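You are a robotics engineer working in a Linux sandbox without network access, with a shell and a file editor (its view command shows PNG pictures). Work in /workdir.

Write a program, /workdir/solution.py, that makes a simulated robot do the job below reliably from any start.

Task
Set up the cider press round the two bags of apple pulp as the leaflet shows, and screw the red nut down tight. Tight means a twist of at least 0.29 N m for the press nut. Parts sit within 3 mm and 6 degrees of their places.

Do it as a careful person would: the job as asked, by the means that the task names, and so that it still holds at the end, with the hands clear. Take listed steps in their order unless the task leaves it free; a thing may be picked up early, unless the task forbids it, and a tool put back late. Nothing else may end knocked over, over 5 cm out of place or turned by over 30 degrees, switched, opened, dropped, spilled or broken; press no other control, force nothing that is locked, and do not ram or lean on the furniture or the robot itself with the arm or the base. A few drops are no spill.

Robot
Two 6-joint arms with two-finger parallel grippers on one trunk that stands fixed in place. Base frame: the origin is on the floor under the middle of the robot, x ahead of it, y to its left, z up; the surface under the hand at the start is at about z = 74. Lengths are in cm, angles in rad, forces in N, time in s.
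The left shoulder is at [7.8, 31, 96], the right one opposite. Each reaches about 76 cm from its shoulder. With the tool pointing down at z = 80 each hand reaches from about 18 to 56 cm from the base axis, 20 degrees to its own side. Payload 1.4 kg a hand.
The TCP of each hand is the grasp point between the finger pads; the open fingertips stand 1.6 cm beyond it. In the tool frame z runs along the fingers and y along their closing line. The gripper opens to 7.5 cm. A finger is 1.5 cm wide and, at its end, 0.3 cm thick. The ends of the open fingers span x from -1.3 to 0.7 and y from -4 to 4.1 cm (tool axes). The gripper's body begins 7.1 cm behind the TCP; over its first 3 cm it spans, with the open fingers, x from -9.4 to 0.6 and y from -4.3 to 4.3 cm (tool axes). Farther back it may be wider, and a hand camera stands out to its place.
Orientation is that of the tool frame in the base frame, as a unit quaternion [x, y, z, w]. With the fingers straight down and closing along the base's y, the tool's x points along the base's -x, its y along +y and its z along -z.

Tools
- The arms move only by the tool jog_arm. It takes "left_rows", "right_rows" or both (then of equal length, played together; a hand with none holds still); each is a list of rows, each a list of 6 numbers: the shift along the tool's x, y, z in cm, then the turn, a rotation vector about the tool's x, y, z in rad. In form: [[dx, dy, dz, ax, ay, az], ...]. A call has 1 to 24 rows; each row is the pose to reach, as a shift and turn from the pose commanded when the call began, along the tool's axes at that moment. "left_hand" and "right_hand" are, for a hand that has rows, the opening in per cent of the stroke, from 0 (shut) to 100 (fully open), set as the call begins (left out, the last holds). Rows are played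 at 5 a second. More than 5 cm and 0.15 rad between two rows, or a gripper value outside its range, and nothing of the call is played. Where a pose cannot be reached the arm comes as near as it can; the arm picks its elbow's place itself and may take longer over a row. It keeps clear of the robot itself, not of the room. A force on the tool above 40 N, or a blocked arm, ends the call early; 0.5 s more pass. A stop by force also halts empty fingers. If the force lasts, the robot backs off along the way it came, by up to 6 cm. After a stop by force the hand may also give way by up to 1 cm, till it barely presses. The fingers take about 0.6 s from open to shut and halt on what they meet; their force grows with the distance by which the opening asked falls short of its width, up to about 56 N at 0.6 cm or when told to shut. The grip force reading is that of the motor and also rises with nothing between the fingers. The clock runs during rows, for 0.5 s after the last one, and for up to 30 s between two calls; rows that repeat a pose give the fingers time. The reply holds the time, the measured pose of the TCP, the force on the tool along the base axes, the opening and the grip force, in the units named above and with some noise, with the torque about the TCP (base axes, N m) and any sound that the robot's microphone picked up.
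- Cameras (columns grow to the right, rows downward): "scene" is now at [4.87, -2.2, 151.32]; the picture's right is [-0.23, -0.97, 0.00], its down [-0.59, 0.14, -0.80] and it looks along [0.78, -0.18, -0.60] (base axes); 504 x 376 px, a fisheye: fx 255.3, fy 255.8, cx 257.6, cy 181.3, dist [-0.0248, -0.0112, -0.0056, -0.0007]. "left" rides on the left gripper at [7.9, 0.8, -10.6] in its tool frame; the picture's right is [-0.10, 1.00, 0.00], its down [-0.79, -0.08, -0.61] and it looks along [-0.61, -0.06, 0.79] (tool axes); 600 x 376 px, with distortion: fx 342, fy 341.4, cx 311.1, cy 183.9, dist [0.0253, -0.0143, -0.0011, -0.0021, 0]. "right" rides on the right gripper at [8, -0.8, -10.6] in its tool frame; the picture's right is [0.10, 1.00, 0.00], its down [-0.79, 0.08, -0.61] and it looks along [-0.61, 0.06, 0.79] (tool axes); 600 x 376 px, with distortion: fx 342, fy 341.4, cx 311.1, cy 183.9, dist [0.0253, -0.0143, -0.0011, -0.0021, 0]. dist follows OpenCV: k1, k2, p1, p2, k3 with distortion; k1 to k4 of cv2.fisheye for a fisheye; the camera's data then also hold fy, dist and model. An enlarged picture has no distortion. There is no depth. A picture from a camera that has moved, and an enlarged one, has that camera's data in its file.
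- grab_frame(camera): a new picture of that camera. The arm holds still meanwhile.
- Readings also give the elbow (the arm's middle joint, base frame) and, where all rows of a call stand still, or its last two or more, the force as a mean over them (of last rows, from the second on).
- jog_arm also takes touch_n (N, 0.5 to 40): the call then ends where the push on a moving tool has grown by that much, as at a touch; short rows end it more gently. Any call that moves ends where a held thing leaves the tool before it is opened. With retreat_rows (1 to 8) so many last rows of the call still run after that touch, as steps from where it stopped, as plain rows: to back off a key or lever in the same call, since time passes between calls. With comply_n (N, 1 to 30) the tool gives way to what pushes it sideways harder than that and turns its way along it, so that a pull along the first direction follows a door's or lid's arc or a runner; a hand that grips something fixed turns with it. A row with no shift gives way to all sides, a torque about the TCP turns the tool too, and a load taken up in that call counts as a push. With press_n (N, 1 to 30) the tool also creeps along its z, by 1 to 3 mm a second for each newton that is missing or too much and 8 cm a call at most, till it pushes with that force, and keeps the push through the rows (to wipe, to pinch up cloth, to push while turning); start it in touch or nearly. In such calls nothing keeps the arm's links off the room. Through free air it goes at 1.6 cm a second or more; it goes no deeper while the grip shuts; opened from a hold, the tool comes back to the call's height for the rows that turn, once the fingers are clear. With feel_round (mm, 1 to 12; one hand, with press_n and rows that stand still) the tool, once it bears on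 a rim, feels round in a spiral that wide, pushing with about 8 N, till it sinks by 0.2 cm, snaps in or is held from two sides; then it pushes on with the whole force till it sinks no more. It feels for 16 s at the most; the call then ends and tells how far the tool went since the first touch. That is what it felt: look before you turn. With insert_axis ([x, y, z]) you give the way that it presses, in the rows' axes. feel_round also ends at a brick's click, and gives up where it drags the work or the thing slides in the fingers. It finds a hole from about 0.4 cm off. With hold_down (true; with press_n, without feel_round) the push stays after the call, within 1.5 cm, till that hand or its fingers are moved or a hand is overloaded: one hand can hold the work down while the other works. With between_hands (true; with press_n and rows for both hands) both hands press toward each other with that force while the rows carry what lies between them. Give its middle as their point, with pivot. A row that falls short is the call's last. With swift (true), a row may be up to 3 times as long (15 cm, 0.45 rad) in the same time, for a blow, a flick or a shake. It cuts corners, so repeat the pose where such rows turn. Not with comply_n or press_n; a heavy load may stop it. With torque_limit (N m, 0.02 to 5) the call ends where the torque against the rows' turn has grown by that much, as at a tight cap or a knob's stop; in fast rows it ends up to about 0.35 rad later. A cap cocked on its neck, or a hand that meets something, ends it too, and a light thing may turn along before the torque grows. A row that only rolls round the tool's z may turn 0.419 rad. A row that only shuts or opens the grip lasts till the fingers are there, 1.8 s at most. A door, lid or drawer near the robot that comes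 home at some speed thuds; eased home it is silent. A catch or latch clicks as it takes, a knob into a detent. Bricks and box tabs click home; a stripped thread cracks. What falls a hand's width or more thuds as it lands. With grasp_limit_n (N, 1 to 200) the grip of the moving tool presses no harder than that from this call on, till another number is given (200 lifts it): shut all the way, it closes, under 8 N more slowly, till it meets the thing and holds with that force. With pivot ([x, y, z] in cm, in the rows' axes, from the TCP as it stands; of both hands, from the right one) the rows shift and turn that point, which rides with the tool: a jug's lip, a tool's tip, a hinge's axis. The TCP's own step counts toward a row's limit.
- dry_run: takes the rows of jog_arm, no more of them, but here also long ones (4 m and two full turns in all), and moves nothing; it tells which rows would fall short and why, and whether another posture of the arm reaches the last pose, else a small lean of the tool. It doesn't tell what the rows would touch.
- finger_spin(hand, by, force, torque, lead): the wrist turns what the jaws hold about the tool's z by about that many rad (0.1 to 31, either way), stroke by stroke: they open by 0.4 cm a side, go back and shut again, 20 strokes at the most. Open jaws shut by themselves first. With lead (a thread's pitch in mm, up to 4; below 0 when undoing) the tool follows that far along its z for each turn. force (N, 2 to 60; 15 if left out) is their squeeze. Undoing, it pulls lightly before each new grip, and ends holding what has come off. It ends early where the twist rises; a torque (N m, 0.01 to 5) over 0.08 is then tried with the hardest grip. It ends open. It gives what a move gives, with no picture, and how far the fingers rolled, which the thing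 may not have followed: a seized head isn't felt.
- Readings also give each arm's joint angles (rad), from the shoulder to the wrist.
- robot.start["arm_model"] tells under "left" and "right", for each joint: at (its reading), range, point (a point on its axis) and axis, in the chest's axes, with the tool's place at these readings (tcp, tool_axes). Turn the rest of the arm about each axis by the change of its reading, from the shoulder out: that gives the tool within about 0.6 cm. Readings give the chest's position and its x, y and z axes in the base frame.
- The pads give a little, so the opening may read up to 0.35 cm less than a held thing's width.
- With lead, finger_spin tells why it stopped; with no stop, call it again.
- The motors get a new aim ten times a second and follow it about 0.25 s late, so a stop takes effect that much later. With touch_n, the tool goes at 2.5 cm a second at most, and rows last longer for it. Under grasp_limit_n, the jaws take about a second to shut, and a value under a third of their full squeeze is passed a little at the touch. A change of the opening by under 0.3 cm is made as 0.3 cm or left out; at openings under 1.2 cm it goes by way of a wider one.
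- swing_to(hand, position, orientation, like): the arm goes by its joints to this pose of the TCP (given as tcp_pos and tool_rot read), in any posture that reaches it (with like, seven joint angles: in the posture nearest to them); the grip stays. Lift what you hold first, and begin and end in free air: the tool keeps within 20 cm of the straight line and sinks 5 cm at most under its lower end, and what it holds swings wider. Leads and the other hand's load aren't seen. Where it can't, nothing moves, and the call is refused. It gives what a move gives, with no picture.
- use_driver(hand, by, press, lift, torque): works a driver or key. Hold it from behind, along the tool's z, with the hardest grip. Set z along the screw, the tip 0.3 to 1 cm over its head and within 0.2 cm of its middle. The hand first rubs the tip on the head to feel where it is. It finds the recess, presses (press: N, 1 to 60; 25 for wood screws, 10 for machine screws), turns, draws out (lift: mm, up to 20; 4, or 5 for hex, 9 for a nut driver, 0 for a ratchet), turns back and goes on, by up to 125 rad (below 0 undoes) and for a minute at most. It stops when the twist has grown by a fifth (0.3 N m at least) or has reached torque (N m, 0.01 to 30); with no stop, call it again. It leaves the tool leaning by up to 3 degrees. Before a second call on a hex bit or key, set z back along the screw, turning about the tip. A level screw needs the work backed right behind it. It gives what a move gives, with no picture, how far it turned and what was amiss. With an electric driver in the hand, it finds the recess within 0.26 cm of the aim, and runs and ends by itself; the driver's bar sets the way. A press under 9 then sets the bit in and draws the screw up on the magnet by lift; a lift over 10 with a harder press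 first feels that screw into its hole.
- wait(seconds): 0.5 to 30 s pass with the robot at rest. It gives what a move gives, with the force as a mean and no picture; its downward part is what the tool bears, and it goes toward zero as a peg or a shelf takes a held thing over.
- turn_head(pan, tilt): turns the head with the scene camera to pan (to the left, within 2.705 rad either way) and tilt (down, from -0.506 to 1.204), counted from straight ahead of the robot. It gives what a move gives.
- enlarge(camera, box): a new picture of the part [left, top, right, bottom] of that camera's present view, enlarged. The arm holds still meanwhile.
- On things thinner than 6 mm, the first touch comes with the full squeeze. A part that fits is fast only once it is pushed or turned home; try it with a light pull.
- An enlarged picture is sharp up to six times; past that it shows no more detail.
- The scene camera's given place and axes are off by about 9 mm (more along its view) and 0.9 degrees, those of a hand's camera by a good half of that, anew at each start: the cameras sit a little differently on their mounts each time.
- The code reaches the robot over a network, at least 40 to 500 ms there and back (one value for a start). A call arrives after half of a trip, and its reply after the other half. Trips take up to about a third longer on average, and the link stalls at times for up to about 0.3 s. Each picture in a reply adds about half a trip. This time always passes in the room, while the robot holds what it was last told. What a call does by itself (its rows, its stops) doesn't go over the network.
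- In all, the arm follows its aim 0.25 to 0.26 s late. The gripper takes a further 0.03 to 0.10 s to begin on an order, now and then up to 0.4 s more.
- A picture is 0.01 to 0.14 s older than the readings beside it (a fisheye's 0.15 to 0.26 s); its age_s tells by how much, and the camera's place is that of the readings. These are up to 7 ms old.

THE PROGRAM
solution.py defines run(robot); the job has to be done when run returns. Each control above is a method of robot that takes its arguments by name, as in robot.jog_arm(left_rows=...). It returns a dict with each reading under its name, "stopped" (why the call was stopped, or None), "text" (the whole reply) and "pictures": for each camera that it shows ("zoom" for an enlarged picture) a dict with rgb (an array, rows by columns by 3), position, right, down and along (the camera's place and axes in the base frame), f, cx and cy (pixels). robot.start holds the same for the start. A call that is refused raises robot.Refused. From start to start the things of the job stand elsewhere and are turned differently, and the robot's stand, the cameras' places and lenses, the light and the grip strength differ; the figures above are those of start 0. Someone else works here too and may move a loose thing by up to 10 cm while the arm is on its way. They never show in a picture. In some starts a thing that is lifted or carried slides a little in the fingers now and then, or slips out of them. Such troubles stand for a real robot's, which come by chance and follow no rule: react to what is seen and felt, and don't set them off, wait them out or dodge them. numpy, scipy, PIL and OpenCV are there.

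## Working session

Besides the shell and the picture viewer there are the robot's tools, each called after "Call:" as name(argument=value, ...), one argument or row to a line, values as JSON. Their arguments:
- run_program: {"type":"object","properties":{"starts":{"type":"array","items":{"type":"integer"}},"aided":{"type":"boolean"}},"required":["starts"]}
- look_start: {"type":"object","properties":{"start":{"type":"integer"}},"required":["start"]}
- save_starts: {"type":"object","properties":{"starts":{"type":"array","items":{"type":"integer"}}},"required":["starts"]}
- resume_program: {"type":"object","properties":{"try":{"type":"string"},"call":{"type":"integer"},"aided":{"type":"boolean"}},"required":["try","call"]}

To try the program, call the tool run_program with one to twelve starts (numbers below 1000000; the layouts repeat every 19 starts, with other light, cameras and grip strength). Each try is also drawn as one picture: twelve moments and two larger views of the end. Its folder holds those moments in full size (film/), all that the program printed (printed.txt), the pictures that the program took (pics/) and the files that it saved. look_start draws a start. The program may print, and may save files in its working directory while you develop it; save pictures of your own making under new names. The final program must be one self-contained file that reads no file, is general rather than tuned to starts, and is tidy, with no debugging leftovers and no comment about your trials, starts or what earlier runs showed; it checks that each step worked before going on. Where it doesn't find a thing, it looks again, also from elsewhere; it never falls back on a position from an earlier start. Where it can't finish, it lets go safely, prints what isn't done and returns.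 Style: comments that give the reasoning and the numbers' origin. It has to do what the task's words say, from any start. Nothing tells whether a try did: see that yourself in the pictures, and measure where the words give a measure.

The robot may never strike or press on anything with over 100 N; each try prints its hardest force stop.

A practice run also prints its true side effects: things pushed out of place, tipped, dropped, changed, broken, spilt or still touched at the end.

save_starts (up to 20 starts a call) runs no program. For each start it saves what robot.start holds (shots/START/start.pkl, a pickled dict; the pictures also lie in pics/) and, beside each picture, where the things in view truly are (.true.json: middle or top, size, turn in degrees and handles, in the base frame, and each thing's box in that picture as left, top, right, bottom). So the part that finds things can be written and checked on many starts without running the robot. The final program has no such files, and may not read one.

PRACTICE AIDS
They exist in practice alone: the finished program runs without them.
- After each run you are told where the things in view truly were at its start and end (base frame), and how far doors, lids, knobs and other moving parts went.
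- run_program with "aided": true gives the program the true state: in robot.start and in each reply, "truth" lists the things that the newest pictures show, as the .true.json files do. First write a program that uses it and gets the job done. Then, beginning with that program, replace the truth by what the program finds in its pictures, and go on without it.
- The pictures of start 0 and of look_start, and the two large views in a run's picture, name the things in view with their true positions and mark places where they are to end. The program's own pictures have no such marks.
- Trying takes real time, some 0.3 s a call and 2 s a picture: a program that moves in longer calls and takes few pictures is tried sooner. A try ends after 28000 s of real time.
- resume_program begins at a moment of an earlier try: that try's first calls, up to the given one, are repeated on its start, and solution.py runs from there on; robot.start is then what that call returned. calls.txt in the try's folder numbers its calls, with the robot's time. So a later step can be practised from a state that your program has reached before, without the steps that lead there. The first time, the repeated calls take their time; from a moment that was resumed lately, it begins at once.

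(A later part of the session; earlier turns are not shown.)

```bash
cd /workdir; cat src/g_bench.py
```

```text
# --------------------------------------------------------------------------
# What is where: kept up to date from the scene camera and the hands' cameras
# --------------------------------------------------------------------------

class Bench:
    """The robot and the things before it. The world is the scene camera's, levelled on the pan."""

    def __init__(self, robot):
        self.robot = robot
        # A picture that shows too little leaves a fit with nothing to work on; that comes as a ValueError.
        self.setbacks = Trouble, robot.Refused, ValueError
        self.arms = [Arm(robot, "left"), Arm(robot, "right")]
        self.eye = self.view = self.fence = self.area = None
        self.pan = Node(np.eye(4), kind=PAN)
        self.things, self.phantoms = [], []
        self.changed = True     # whether anything was moved since the last panorama

    def obstacles(self, *ignored):
        known = [self.fence, self.pan] + self.things if self.fence else []
        return [body for body in known if body not in ignored + tuple(arm.held for arm in self.arms)]

    def travel(self, arm, q, opening=None):
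        """Takes an arm to joint angles by a free way, after the other has made room."""
        for other in self.arms:
            if other is not arm and q is not arm.rest:
                self.park(other)
        width = arm.width if opening is None else max(arm.width, opening)
        bodies = self.obstacles()
        up, down = (way_up(arm, end, width, bodies) for end in (arm.q, q))
        across = find_path(arm, up[-1], down[-1], width, bodies)
        if len(up) > 1:
            arm.follow(up[1:], 1.5)
        # A bag makes the soft arm sag by up to 3 cm; on the way, the command is kept higher by as much.
        sag = (arm.trim + arm.miss(arm.errors.true_pose(up[-1]), PAD))[2].clip(0, 3) if arm.held else 0.0
        arm.trim = sag * np.r_[EZ, 0, 0, 0]
        for corner in np.r_[up[-1:], across] if sag > 0.8 else across:
            arm.follow([corner], opening=opening)
        if len(down) > 1:
            arm.settle(arm.errors.true_pose(down[-1]), 0.3)
            arm.follow(down[-2::-1], 1.2)

    def park(self, arm):
        if np.abs(arm.q - arm.rest).max() > 0.1:
            self.travel(arm, arm.rest)
        if arm.adrift:
            arm.swing_home()

    def zoom(self, centre, half):
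        """An enlargement of the scene camera's view, about these tangents of the viewing angles."""
        box = fisheye_box(self.robot.start["pictures"]["scene"], centre - half, centre + half)
        return self.robot.enlarge(camera="scene", box=box)["pictures"]["zoom"]

    def panorama(self):
        """The whole table in eight enlargements, with both arms out of the way."""
        for arm in self.arms:
            self.park(arm)
        if self.eye is None:
            self.robot.turn_head(pan=0.0, tilt=1.0)
        tiles = [self.zoom(np.array([x, y]), 0.225) for x in (-0.6, -0.2, 0.2, 0.6) for y in (-0.2, 0.22)]
        picture = stitch(tiles, (-0.81, -0.41), (0.81, 0.43))
        self.eye = self.eye or Node(camera_pose(picture))
        self.view, self.changed = View(picture, self.eye), False
        self.eye.sill = find_sill(self.view)
        return self.view

    def ground(self):
        view = self.panorama() if self.changed else self.view
        return Ground(view, self.obstacles(), self.area)

    def survey(self):
        """Checks the loose and the doubtful things against a new panorama, and looks for those that are missing."""
        view = self.panorama()
        self.relocate_pan(view)
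        for thing in self.loose() + [thing for thing in self.things if thing.parent is self.pan and not thing.quality]:
            others = [body for body in [self.pan] + self.things if body is not thing]
            probe = Node(thing.world, kind=thing.kind)
            prior = spread(0.3, 5) if thing.parent else spread((0.15, 0.15, 0), (0, 0, 2), probe.T)
            share, count = agreement([settle(view, probe, others, prior)])
            if thing.parent and share > 0.6:
                thing.place(probe.T)
                thing.quality, thing.doubt = 1.0, prior
            elif thing.quality < SURE or (count > 25 and share < 0.5):
                self.forget(thing)
        finder = Finder(view, [self.pan] + self.things, self.phantoms, WORK_AREA)
        self.things += finder.accept(SURE)
        self.fence = find_fence(view, self.pan, self.things)
        if self.area is None:
            # The table reaches at least as far as the parts on it do, and the trays a little farther.
            points = np.vstack([apply(thing.world, thing.kind.points)[:, :2] for thing in [self.pan] + self.things])
            self.area = np.array([points.min(0) - 2, points.max(0) + 2])
            self.area[0, 0] = table_edge(view, self.pan, points[:, 0].min()) + 1
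        if not self.phantoms:       # while nothing has misled the hands, a part that half shows will be standing
            self.things += finder.accept(LIKELY, self.on_table)
        self.find(view, True, LIKELY)

    def find(self, view, fallen, least):
        area = self.area + [[-3, -12], [8, 12]]     # a part may have been moved, or have toppled
        self.things += Finder(view, [self.pan] + self.things, self.phantoms, area, fallen).accept(least, self.on_table)

    def forget(self, thing):
        self.things.remove(thing)
        thing.parent = None

    def on_table(self, thing):
        """Whether a thing is near the others, and not a drawing on the leaflet."""
        x, y = thing.T[:2, 3]
        behind = self.view.on_level(self.view.project(thing.T[None, :3, 3]), TABLE + 1)
        return x > self.area[0, 0] - 3 and self.area[0, 1] - 12 < y < self.area[1, 1] + 12 \
            and self.fence.shape.distance(behind)[0] > 0

    def complete(self):
        return len(self.things) == sum(kind.count for kind in KINDS)

    def hunt(self):
        """Looks from the hands' cameras, at each tray and before and behind the pan, for what the head doesn't see."""
        self.inspect()
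        views = []
        outlooks = (0, 30, -30), (0, 38, 30), (16, 8, 0), (-10, 8, 0)
        for (ahead, aside, turn), arm in itertools.product(outlooks, self.arms):
            if self.complete() or any(arm.held for arm in self.arms):
                break
            picture = self.peer(arm, self.pan.T[:3, 3] + [ahead, aside * arm.side, 3], STROKE, turn * arm.side, 0, 0)
            view = picture and View(picture, arm.camera)
            if view and self.look(arm, [view])[1] > 0.55:
                views.append(view.frozen())
                self.find(view, False, SURE)
        for view in views:      # fallen parts come last: with so many attitudes to try, clutter may pass for one
            self.find(view, True, SURE)
            self.inspect()

    def inspect(self):
        """From one side, a fallen part may seem to lie in several ways; a second view, from a hand, tells which."""
        for thing in self.loose():
            for arm in sorted(self.arms, key=lambda arm: -arm.side * thing.T[1, 3]):
                picture = thing.rivals and not arm.held and self.peer(arm, thing.T[:3, 3], STROKE, 0, 0, 0)
                if not picture:
                    continue
                view, seen, (first, guesses), thing.rivals = View(picture, arm.camera), thing.T, thing.rivals, None
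                self.things.remove(thing)
                self.look(arm, [view])
                self.things.append(thing)
                self.choose(arm, [view, first], thing, guesses, lambda T: spread(0.5, 6))
                if self.look(arm, [view], thing, spread(0.25, 3))[0] > 0.6:
                    thing.quality = 1.0
                else:
                    self.phantoms.append(seen)
                    self.forget(thing)

    def loose(self, kind=None):
        """The things that are neither in the press nor in a hand."""
        return [thing for thing in self.things if thing.parent is None and kind in (None, thing.kind)]

    def pan_stands(self, view):
        """Whether the pan is still where it is thought to be."""
        probe = Node(self.pan.T, kind=PAN)
        outline = settle(view, probe, self.things, spread((0.3, 0.3, 0), (0, 0, 1.5)))
        return agreement([outline])[0] > 0.65 and gap(probe.T, self.pan.T)[0] < 0.3

    def relocate_pan(self, view):
        start, first = self.pan.T, self.pan.doubt is None
        if not first:
            outline = settle(view, self.pan, self.things, spread((0.3, 0.3, 0), (0, 0, 1.5)))
            if agreement([outline])[0] > 0.7:
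                return face_pan(view, self.pan, self.things)
        if not find_pan(view, self.pan, self.things, level_camera=first):
            self.pan.T = start
            raise Trouble("the pan isn't to be seen")
        self.pan.doubt = spread((0.04, 0.04, 0), (0, 0, 0.15))

    def review(self, things):
        """Fits things that stand in the press to the head's view; with the arms away, that is good to a millimetre."""
        for arm in self.arms:
            self.park(arm)
        view = self.overlook(self.pan, 0.21)
        if not self.pan_stands(view):
            raise Trouble("the pan has been moved")
        settle(view, self.pan, self.things, spread((0.1, 0.1, 0), (0, 0, 0.5)))
        for thing in things:
            probe = Node(thing.world, kind=thing.kind)
            others = [body for body in [self.pan] + self.things if body is not thing]
            share, count = agreement([settle(view, probe, others, spread((0.25, 0.25, 0.03), (0.3, 0.3, 2), probe.T))])
            if share > 0.7:
                thing.place(probe.T)
            elif share < 0.45 and count > 30:
                thing.quality = 0.0
                raise Trouble(f"the {thing.kind.name} isn't where it was put")

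    def overlook(self, thing, half=0.17):
        """An enlarged view of a thing from the head."""
        seen = (inv(self.eye.T) @ thing.world)[:3, 3]
        return View(self.zoom(seen[:2] / seen[2], half), self.eye)

    def grab(self, arm, thing=None):
        """A view of the hand's camera; and one of a thing from the head, as the first hardly tells its distance."""
        views = [View(self.robot.grab_frame(camera=arm.name)["pictures"][arm.name], arm.camera)]
        return views + [self.overlook(thing)] if thing else views

    def outline(self, arm, view, thing):
        """A thing's outline, with all that may hide it; a frozen view was taken with the arm elsewhere."""
        own = arm.parts + arm.bulk() if view.camera is self.eye else arm.parts * (view.camera is arm.camera)
        return Outline(view, thing, [self.pan] + self.things + own)

    def look(self, arm, views, focus=None, prior=None):
        """Fits the hand's pose, and one thing's within a prior, to the views.

        Returns the share of that thing's outline which is found, and the same for all the rest.
        What is hidden is neither found nor missed: its share is NaN, which is neither high nor low.
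        """
        eye = arm.camera.world[:3, 3]
        around = [body for body in [self.pan] + self.things
                  if body is not focus and np.linalg.norm(body.world[:3, 3] - eye) < 45]
        priors = {arm.hand: root(arm.errors.prior(arm.q)[0]), **{body: body.doubt for body in around}}
        if focus:
            priors[focus] = focus.doubt if prior is None else prior
        means = {node: node.T for node in priors}

        def outlines(things, views):
            return [self.outline(arm, view, thing) for view in views for thing in things]

        for scale in (1, 0.35) if np.abs(priors[arm.hand][3:]).max() > 0.015 else (1,):
            search(outlines(around, views[:1]), arm.hand, scale * priors[arm.hand], 800)
        for scale in (1, 0.3) if focus else ():
            search(outlines([focus], views), focus, scale * priors[focus], 800)
        own, others = outlines([focus] * bool(focus), views), outlines(around, views[:1])
        covariances = refine(own + others + outlines(arm.fingers + around, views[1:]), priors, means)
        # The arm's bulk is only roughly known, so what the head fails to see doesn't count against the thing.
        share = max(share * min(count / 20, 1) for share, count in (agreement(own), agreement(own[:1])))
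        if focus and share < 0.6 and len(own[0].index) < 15:
            share = np.nan
        rest, count = agreement(others)
        rest = rest if count > 40 else share
        if rest > 0.55:
            arm.errors.learn(arm.q, arm.hand.T, covariances[arm.hand])
        elif count > 40:    # perhaps the hand is farther off than the filter thinks possible
            arm.errors.covariance += np.diag(0.15 * Errors.SIGMAS) ** 2
        arm.hand.T = arm.errors.true_pose(arm.q)
        for node in around + [focus] * bool(focus):
            if node is focus and share > 0.55:
                node.doubt = root(covariances[node] + np.diag(np.repeat([0.025, rad(0.3)], 3) ** 2))
            elif not (node is self.pan and rest > 0.55):
                node.T = means[node]
        return share, rest

    def choose(self, arm, views, thing, guesses, prior):
        """Fits a thing from each of several guesses, and leaves it where most of its outline is found."""
        fits = []
        for thing.T in guesses:
            for scale in (1, 0.3):
                outlines = [self.outline(arm, view, thing) for view in views]
                search(outlines, thing, scale * prior(thing.T), 300)
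            refine(outlines, {thing: prior(thing.T)})
            share, count = agreement(outlines)
            fits.append(((share - 0.5) * np.sqrt(count), thing.T))
        thing.T = max(fits, key=lambda fit: fit[0])[1]

    def peer(self, arm, target, opening, turn, pitch, roll):
        """A picture of a point from the hand's camera, at about these angles; None where the arm can't get there."""
        heading = np.degrees(np.arctan2(*(target - shoulder(arm.side))[1::-1]))
        # The point is to lie some 30 cm before the camera, in the part of the picture above the fingers.
        T = np.array([tool_pose(target, heading + turn, pitch + more, roll) @ shift(5, 0, -back)
                      for more in (0, 12, 24, 36) for back in (24, 21, 18)])
        good = (arm.leeway(T, STROKE) > 0.12) & (clearance(arm, T, STROKE, self.obstacles()) >= FAR)
        if not good.any():
            return None
        self.travel(arm, arm.errors.joints_for(T[good.argmax()]), opening)
        arm.take_in(self.robot.wait(seconds=0.7))
        return self.robot.grab_frame(camera=arm.name)["pictures"][arm.name]

    def calibrate(self, arm):
        """Learns the arm's errors from views of the pan, and the camera's mount from its own fingers."""
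        shots, arm.errors = [], Errors(arm.side)
        arm.take_in(arm.reply)
        for opening_and_angles in ((2.5, 0, 30, 0), (5.0, 25, 12, 15), (3.5, -25, 20, -15)):
            picture = self.peer(arm, self.pan.T[:3, 3] + 4 * EZ, *opening_and_angles)
            if picture:
                shots.append((picture, arm.width))
                self.fit_mount(arm, shots)
                self.look(arm, [View(picture, arm.camera)])
        # Had the pan been moved meanwhile, that would have passed for an error of the arm.
        self.park(arm)
        if not self.pan_stands(self.overlook(self.pan)):
            raise Trouble("the pan has been moved")
        arm.calibrated = True

    @staticmethod
    def fit_mount(arm, shots):
        """Fits the camera's place on the hand to pictures of the fingers, each with its opening."""
        hand = Node(np.eye(4))
        camera, prior = Node(arm.camera.T, hand), spread((0.4, 0.4, 0.9), 0.3)
        rigs = [(View(picture, camera), [Node(shift(y=s * width / 2), hand, FINGER_SHAPES[s]) for s in (1, -1)])
                for picture, width in shots]

        def outlines():
            return [Outline(view, finger, fingers) for view, fingers in rigs for finger in fingers]

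        for scale in (1.1, 0.6, 0.2) if len(shots) == 1 else (0.2,):
            search(outlines(), camera, scale * prior)
        refine(outlines(), {camera: prior}, {camera: arm.mount})
        arm.camera.T = camera.T
```

```bash
cd /workdir; sed -n 1,48p src/e_arm.py; cat src/h_work.py
```

```text
# --------------------------------------------------------------------------
# The arms. Link lengths and joint ranges are those of robot.start["arm_model"];
# the gripper's form is fitted to pictures of it.
# --------------------------------------------------------------------------

LINKS = np.array([26.4, 25.22, 7.4, 6.3])   # upper arm, forearm, wrist, and the motor square to that
ELBOW_BEND = 0.2403                         # the elbow's reading with the arm straight
WRIST_POINT = np.array([-4.4, 0, -16.62])   # where the last two axes meet, in the tool's frame
DOWN = np.diag([-1.0, 1.0, -1.0])
# The elbow stays bent: in a straighter arm the force reckoned from the motors runs wild.
RANGES = np.array([[-2.58, 3.02], [-1.536, 2.059], [0.46, 3.054], [-1.536, 1.536], [0.035, 3.107], [-2.059, 2.059]])
STROKE = 7.5
MOST_TRIM = np.array([2.0, 2.0, 3.0, 0.08, 0.08, 0.08])     # beyond the sag under a bag, something is in the way

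# A finger's sections from the tip back: z, the far and the near x, the inner face's y at both, the outer y
FINGER = np.array([[1.59, -0.44, 0.61, 0.0, 0.0, 0.267], [0.4, -1.54, 0.61, 0.0, 0.0, 0.479],
                   [-1.1, -2.91, 0.61, 0.084, 0.03, 0.745], [-2.6, -4.25, 0.61, 0.174, 0.047, 1.35],
                   [-4.1, -6.45, 0.61, 0.44, 0.13, 2.01], [-5.3, -9.3, 0.78, 0.2, 0.22, 2.29]])


def finger_shape(side):
    s = Shape(0.15)
    z, far, near, inner_far, inner_near, outer = FINGER.T
    rings = np.transpose([[far, side * inner_far, z], [near, side * inner_near, z],
                          [near, side * outer, z], [far, side * outer, z]], (2, 0, 1))
    for a, b in zip(rings, rings[1:]):
        s.hull([a, b])
        back, flank = unit(np.cross(EY, b[0] - a[0])), unit(np.cross(EX, b[2] - a[2]))
        s.line(a[0], b[0], -side * EY, back * np.sign(back[2]))
        s.line(a[1], b[1], -side * EY, EX, crease=False)
        s.line(a[2], b[2], flank * np.sign(side * flank[1]), EX, crease=False)
    s.line(*rings[0, :2], -side * EY, EZ)
    s.line(*rings[0, 1:3], EX, EZ)
    return s.hull(list(itertools.product((-9.4, 0.7), (0.2 * side, 2.4 * side), (-5.3, -7.1)))).finish(13)


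def finger_balls():
    """Balls (x, y, z, radius) that fill a finger."""
    balls = []
    for z in np.r_[1.45:-2.7:-0.55, -3.2:-6.5:-1.0]:
        _, far, near, inner, _, outer = (np.interp(-z, -FINGER[:, 0], column) for column in FINGER.T)
        r = (outer - inner) / 2
        xs = np.linspace(far + 0.6 * r, near - 0.8 * r, int((near - far) / max(0.55, 1.3 * r)) + 2)
        balls += [(x, inner + r, z, r + 0.05 * (1.45 - z)) for x in xs]     # more margin away from the tip
    return np.array(balls)



# --------------------------------------------------------------------------
# Taking a part and setting it into a place
# --------------------------------------------------------------------------

NEARLY = 1.0    # a part that is no farther than this from its place is shifted there without being taken out


def approach(bench, thing, grips):
    """Brings the open fingers close before a thing, and finds it from there.

    Tells whether the grip is still about as good as planned, now that the thing's pose is better known.
    """
    arm, kind, grip = grips.arm, thing.kind, grips.only([0])
    planned = pick_costs(grip, thing, bench.obstacles())[0]

    def target(back):
        return backed_off(thing.world @ grip.T[0], back, grip.askew)

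    arm.intent = target(0)
    bench.travel(arm, arm.errors.joints_for(target(stand_off(kind))), min(grip.widths[0] + GAPE, STROKE))
    for back, extra in ((stand_off(kind), 0.3), (2.0, 0.08)):
        arm.move(target(back))
        arm.settle(target(back), 0.25)
        prior = np.c_[thing.doubt, spread((extra, extra, 0), (0, 0, 10 * extra), thing.world)]
        if arm.hand.T[2, 2] > -0.45:    # a level hand sees no top, and so judges turns worse than the head did
            prior[3:] *= 0.1
        if bench.look(arm, bench.grab(arm), thing, prior)[0] < 0.55:
            bench.phantoms.append(thing.world)
            thing.quality = 0.0
            raise Trouble(f"the {kind.name} isn't where it was seen")
        thing.quality = 1.0
        if back > 2 and pick_costs(grip, thing, bench.obstacles())[0] > planned + 4:
            return False
    return True


def grasp(bench, thing, grips):
    """Closes the fingers on the thing that they have approached; returns its pose in the hand."""
    arm, grip, width = grips.arm, grips.T[0], grips.widths[0]
    bench.changed = True
    for back, within in ((0.5, 0.15), (0.0, 0.1)):
        target = backed_off(thing.world @ grip, back, grips.askew)
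        arm.move(target, 0.5)
        arm.settle(target, within, tries=3)
    hold = inv(arm.hand.T) @ thing.world
    arm.grip(0, 18 if grips.askew else 200)     # squeezed hard by two edges, a part would squirt out
    if not -0.6 - 2 * grips.askew < arm.width - width < 0.6:
        thing.quality = 0.0
        arm.grip(min(width + GAPE, STROKE))
        withdraw(arm, stand_off(thing.kind), grips.askew)
        raise Trouble(f"the fingers didn't close on the {thing.kind.name}")
    # The pads square the part up and centre it; along their faces it stays as it was.
    return from_row(to_row(hold @ grip) * [1, 0, 1, 0, 1, 0]) @ inv(grip)


def pick(bench, thing, grips, lift=3.0):
    """Takes a thing and lifts it."""
    arm = grips.arm
    thing.T = grasp(bench, thing, grips)
    thing.parent, thing.doubt, arm.held, arm.source = arm.hand, None, thing, arm.hand.T
    arm.move(backed_off(arm.hand.T, lift, True) if grips.askew else raised(arm.hand.T, lift), 0.6)


def withdraw(arm, distance, askew=False):
    """Draws the open fingers back, slowly at first, as far as the joints allow."""
    way = np.array([backed_off(arm.hand.T, back, askew) for back in np.linspace(0, distance, 7)])
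    room = arm.leeway(way, arm.width)
    way = way[np.cumprod(room >= min(room[0] - 0.01, 0)) > 0]
    arm.move(way[:3][-1], 0.4)
    if len(way) > 3:
        arm.move(way[-1])
    arm.intent = None


def check_hold(bench, arm, askew=False):
    """Looks how the held thing lies in the fingers, and where the hand is."""
    thing, before = arm.held, arm.held.T
    loose = 3 if thing.kind in (BAG, HOOP) else 1
    usual = spread((0.15, 0.04 * loose, 0.15), (0.5 * loose, 1.2 * loose, 0.5 * loose), thing.T, PAD)
    views = bench.grab(arm, thing)
    share, rest = (0, 0) if askew else bench.look(
        arm, views, thing, usual if thing.doubt is None else np.c_[thing.doubt, 0.4 * usual])
    if share < 0.6:
        # It has turned or slid between the pads, by however much.
        turns = [np.zeros(3)] + [angle * axis for axis in np.eye(3) for angle in (-44, -33, -22, -11, 11, 22, 33, 44)]
        if askew:   # most likely the pads have squared it up, or half so
            axes = thing.kind.grips[:, :3, 1] @ thing.T[:3, :3].T
            square = np.degrees(np.cross(axes[axes[:, 1].argmax()], EY))
            turns += [share * square + angle * EY for share in (0.5, 1.05) for angle in (-14, 0, 14)]
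        guesses = [shift(*PAD) @ turned(*turn) @ shift(*-PAD) @ thing.T for turn in turns]
        bench.choose(arm, views, thing, guesses, lambda T: spread((0.5, 0.15, 0.6), 4, T, PAD))
        share, rest = bench.look(arm, views, thing, spread(0.15, 2, thing.T, PAD))
    if share < 0.6:
        thing.T, thing.quality = before, thing.quality - 0.5    # unseen twice, it is set down and sought anew
        raise Trouble(f"the {thing.kind.name} isn't in the fingers as it was")
    thing.quality = 1.0
    if rest < 0.55:
        raise Trouble("the things round the hand aren't where they were seen")
    if gap(before, thing.T)[1] > rad(12) and not askew:     # the planned way would no longer be free
        raise Trouble(f"the {thing.kind.name} has turned in the fingers")


def foot_of(arm):
    """The middle of the held thing's underside, in the hand's frame."""
    points = apply(arm.held.T, arm.held.kind.points)
    heights = points @ arm.hand.T[2, :3]
    return points[heights < heights.min() + 0.5].mean(0)


def lower(arm, target, end, entry, wiggles=()):
    """Creeps down from free air until the hand is `end` over the target or is held up; returns its height.

    The arm is soft: 4.5 mm more lag than in free air is a push of a few newtons. Held up
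    by that, it rubs the part in ever wider circles until it slips in (wiggles: each one's middle, its
    radius, and by how many degrees the part is twisted to and fro meanwhile).
    It steers only down to `entry`, from where the part is led.
    """
    foot, wiggles = foot_of(arm), list(wiggles)
    miss = arm.miss(target, foot)
    start = height = aim = -miss[2]
    lag = 1.2       # as much as friction may swallow before the arm sets out
    while height > end and arm.force[2] < 20:
        if height - aim < lag + 0.45:
            step = 0.25 if min(start - height, height - end) < 0.9 else 0.5
            aim -= step
            path = shift(z=aim)[None]
        elif wiggles and height > end + 0.55:
            step, (middle, radius, twist) = np.inf, wiggles.pop(0)
            arm.trim[:2] += 0.5 * miss[:2]
            phases, pivot = np.outer(np.linspace(0, 2 * np.pi, 9), EZ), apply(target, foot[None])[0]
            circle = pose(rot(rad(twist) * np.sin(2 * phases)), pivot + middle + radius * rot(phases)[:, 0])
            path = shift(z=aim) @ np.r_[circle @ shift(*-pivot), [np.eye(4)]]
        else:
            break
        arm.follow(arm.errors.joints_for(path @ target), 0.4)
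        miss = arm.miss(target, foot)
        moved, height = height + miss[2], -miss[2]
        if moved > 0.5 * step:
            lag = height - aim
            arm.trim[:2] += 0.7 * miss[:2] * (height > entry)
    return height


def seat(bench, arm, place):
    """Brings the held thing into a place, still holding it; returns the turn in which it will lie."""
    thing, costs = arm.held, put_costs(present_grip(arm), place, bench.obstacles())[:, 0]
    if not np.isfinite(costs.min()):
        raise Trouble(f"the {thing.kind.name} is held so that it can't be set down there")
    nearly = place.error(thing)[0] < NEARLY and not place.led
    goal = place.turns[gap(place.world @ place.turns, thing.world)[1].argmin() if nearly else costs.argmin()]

    def target(offset=(0, 0, 0)):
        return place.world @ shift(*offset) @ goal @ inv(thing.T)

    def aim_at(offset, speed, aside=0.0):
        arm.move(target(offset), speed)
        arm.settle(target(offset), 0.15, foot_of(arm))
        check_hold(bench, arm)
        sight = unit((thing.world - arm.camera.world)[:2, 3])
        bias = shift(*aside * sight * (-1 if sight @ outward[:2] < 0 else 1))
        arm.settle(bias @ target(offset), 0.04, foot_of(arm), 10)
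        return bias

    first, hover = place.way_in
    # In doubt, it errs towards the side that the part comes from, so that a stave doesn't shove a bag.
    outward = place.world[:3, :3] @ (np.array(first) * [0.1, 0.1, 0])
    arm.intent = target()
    if not nearly:
        bench.travel(arm, arm.errors.joints_for(target(first)))
        arm.settle(target(first), 0.2, foot_of(arm))
        check_hold(bench, arm)
        bench.changed = True
        # Trays and the table differ by 4 mm, so a part that is only set down is lowered until it is felt to stand.
        end = -0.7 if place.base is None else place.drop + (-0.1 if place.led else 0.25)
        entry = hover[2] - 0.4 if place.led else -np.inf
        # If it doesn't go in, it is tried a little nearer and farther, as the hand's camera judges that least well.
        for count, aside in enumerate((0, 0, 0.25, -0.25, 0.5, -0.5) if place.led else (0, 0.12, -0.12, 0.25)):
            wiggles = [(0, 0.4, 1.2 * count), (outward, 0.7, 1.2 * count)] * place.led
            height = lower(arm, aim_at(hover, 0.6, aside) @ target(), end, entry, wiggles)
            if height < place.drop + (0.45 if place.base else 0.8):
                break
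        else:
            arm.move(target(hover))
            raise Trouble(f"the {thing.kind.name} doesn't go down into its place")
    if place.base and not place.led:
        aim_at((0, 0, place.drop), 0.4)
    return goal


def let_go(bench, arm, thing, touching=True, askew=False):
    """Opens the fingers so far that they have as much room outside as they have to the thing."""
    if touching:    # the command is eased to where the hand is, or the arm would spring when the fingers open
        arm.follow([arm.q], 0.4)
    way = np.array([backed_off(arm.hand.T, distance, askew) for distance in (0, 0.75, 1.5, 3.0)])
    openings = np.minimum(arm.width + LET_GO + np.arange(0, 1.5, 0.2), STROKE)
    inside, outside = (np.array([clearance(arm, way, opening, bodies).min() for opening in openings])
                       for bodies in ([thing], bench.obstacles(thing)))
    if arm.held:
        thing.hang_on(None)
        thing.doubt, arm.held = spread(0.15, 1.5), None
    arm.grip(openings[np.argmax(np.minimum(inside, np.minimum.accumulate(outside)) - 0.1 * openings)])


def set_down(bench, arm):
    """Rids a hand of its load by feel alone: on a bare spot, or else where it was taken from."""
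    thing, grip = arm.held, present_grip(arm)
    spot = resting_place(bench, thing, [grip])[2]
    T = arm.source
    if spot:
        T = spot.world @ spot.turns[put_costs(grip, spot, bench.obstacles())[:, 0].argmin()] @ grip.T[0]
    try:
        bench.travel(arm, arm.errors.joints_for(raised(T, 3.5)))
    except bench.setbacks:
        # Then it has to go on whatever is under it; but never beside the table.
        if not np.array_equal(thing.world[:2, 3].clip(*bench.area), thing.world[:2, 3]):
            raise
    bench.changed, thing.quality = True, 0.0
    lower(arm, raised(arm.hand.T, TABLE - apply(thing.world, thing.kind.points)[:, 2].min()), -2.0, -np.inf)
    topples = bool(spot) and spot.topples
    let_go(bench, arm, thing, askew=topples)
    withdraw(arm, 5.0, topples)


def put(bench, arm, place):
    """Sets the held thing into a place, lets go, and looks where it has come to rest."""
    thing = arm.held
    goal = seat(bench, arm, place)
    let_go(bench, arm, thing, place.led or place.base is None, place.topples)
    thing.T, thing.parent, place.thing = place.T @ goal, place.base, thing
    withdraw(arm, stand_off(thing.kind), place.topples)
    if place.topples:
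        thing.quality = 0.0     # it is sought anew
        return bench.survey()
    views = bench.grab(arm, thing)
    for prior in (spread((0.2, 0.2, 0.15), (1, 1, 2), thing.world), spread(0.7, 7)):
        if not bench.look(arm, views, thing, prior)[0] < 0.6:
            return
    thing.quality = 0.0
    raise Trouble(f"the {thing.kind.name} didn't stay where it was put")


# --------------------------------------------------------------------------
# Moving the pan, and screwing the nut down
# --------------------------------------------------------------------------

WITHIN_REACH = 47.5     # with the spindle farther out than this, the places behind it can't be reached
TIGHT = 0.45            # N m; the task asks for 0.29, and the reading is only good to about 0.1


def way_to_draw(bench):
    """How far the pan should be drawn towards the robot, without its rim passing the table's edge."""
    beyond = max((inv(arm.errors.base(arm.errors.state)) @ bench.pan.T)[0, 3] for arm in bench.arms) - WITHIN_REACH
    return min(beyond + 2.5, bench.pan.T[0, 3] - 10.5 - bench.area[0, 0]) if beyond > 0 else 0.0


def draw_pan_near(bench):
    """Slides the pan towards the robot by its rim; pulled by the spindle, it would tip."""
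    pan = bench.pan
    goal = shift(-way_to_draw(bench)) @ pan.T
    options = []
    for arm in bench.arms:
        grips = all_grips(arm, PAN)
        site = (pan.T @ grips.T)[:, :2, 3] - pan.T[:2, 3]
        aside = np.abs(np.arctan2(site[:, 1], -site[:, 0]))     # pulled off its middle, it swings round
        options.append(grips.plus(5 * aside + pick_costs(grips, pan, bench.obstacles())
                                  + pick_costs(grips, Node(goal, kind=PAN), bench.obstacles(pan))))
    grips = min(options, key=lambda grips: grips.cost)
    if not np.isfinite(grips.cost):
        raise Trouble("no hand can draw the pan near")
    if not approach(bench, pan, grips):
        return
    arm, hold = grips.arm, grasp(bench, pan, grips)
    target = shift(goal[0, 3] - pan.T[0, 3]) @ arm.hand.T
    arm.move(target, 0.5)
    # The arm gives by some 6 cm before the pan follows; at 9 cm, about 25 N, something is in the way.
    while arm.miss(target, PAD)[0] < -0.5 and arm.trim[0] > -9:
        arm.trim[:2] += arm.miss(target, PAD)[:2].clip((-2, -0.5), (2, 0.5))
        arm.follow([arm.errors.joints_for(target)], 0.4)
    arm.trim[:2] = 0
    moved = arm.hand.T @ hold
    pan.T = flat(*moved[:2, 3], TABLE, yaw_of(moved))
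    let_go(bench, arm, pan)
    withdraw(arm, 5.0)
    bench.survey()


def best_stroke(bench, nut):
    """The grip on the nut that allows the longest turn clockwise, and that turn (rad)."""
    angles = rad(np.arange(0, 201, 10))
    turned_nut = nut.world @ pose(rot(-angles[:, None] * EZ))
    options = []
    for arm in bench.arms:
        grips = all_grips(arm, NUT)
        grips = grips.plus(pick_costs(grips, nut, bench.obstacles()))
        if len(grips.T):
            T = turned_nut @ grips.T[:, None]
            free = arm.leeway(T, STROKE) > 0.07
            free &= arm.leeway(backed_off(T, stand_off(NUT)), STROKE) > 0.03
            arcs = angles[np.cumprod(free, axis=1).sum(1).clip(1) - 1]
            idle = np.abs(arm.q - arm.rest).max() < 0.1     # changing hands takes time
            costs = 0.3 * grips.costs - np.minimum(arcs, np.pi) + 0.5 * idle
            k = costs.argmin()
            options.append((costs[k], grips.only([k]), min(arcs[k], np.pi)))
    if not options or min(options, key=lambda option: option[0])[2] < 0.3:
        raise Trouble("no hand can turn the nut")
    return min(options, key=lambda option: option[0])[1:]


def turn_nut(bench, nut):
    """Gives the nut one stroke; returns by how much it turned (rad), and whether the twist ended the stroke."""
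    grips, arc = best_stroke(bench, nut)
    if not approach(bench, nut, grips):
        return 0.0, False
    grasp(bench, nut, grips)
    arm, hold = grips.arm, inv(grips.arm.hand.T) @ nut.world
    start, angle, before = nut.world, 0.0, arm.moment[2]
    for goal in np.linspace(0, arc, int(arc / 0.55) + 2)[1:]:
        # A light push makes the thread take, and lets the hand follow the nut down.
        sunk = (arm.hand.T @ hold)[2, 3] - start[2, 3] - 0.35
        path = shift(z=sunk) @ start @ pose(rot(-np.linspace(angle, goal, 5)[1:, None] * EZ)) @ inv(hold)
        arm.follow(arm.errors.joints_for(path), 1.0, torque_limit=TIGHT)
        # The limit counts from the start of each call; a twist that builds up over several is caught here.
        angle, resisted = goal, "torque" in (arm.reply["stopped"] or "") or arm.moment[2] - before > TIGHT + 0.25
        if resisted or arm.reply["stopped"]:
            break
    now = arm.hand.T @ hold
    turn = yaw_of(inv(start) @ now)
    nut.place(shift(z=now[2, 3] - start[2, 3]) @ start @ flat(yaw=turn))
    nut.doubt = spread((0.03, 0.03, 0.15), (0.3, 0.3, 4))
    let_go(bench, arm, nut)
    withdraw(arm, stand_off(NUT))
    return np.pi / 2 - wrap(turn + np.pi / 2), resisted
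```

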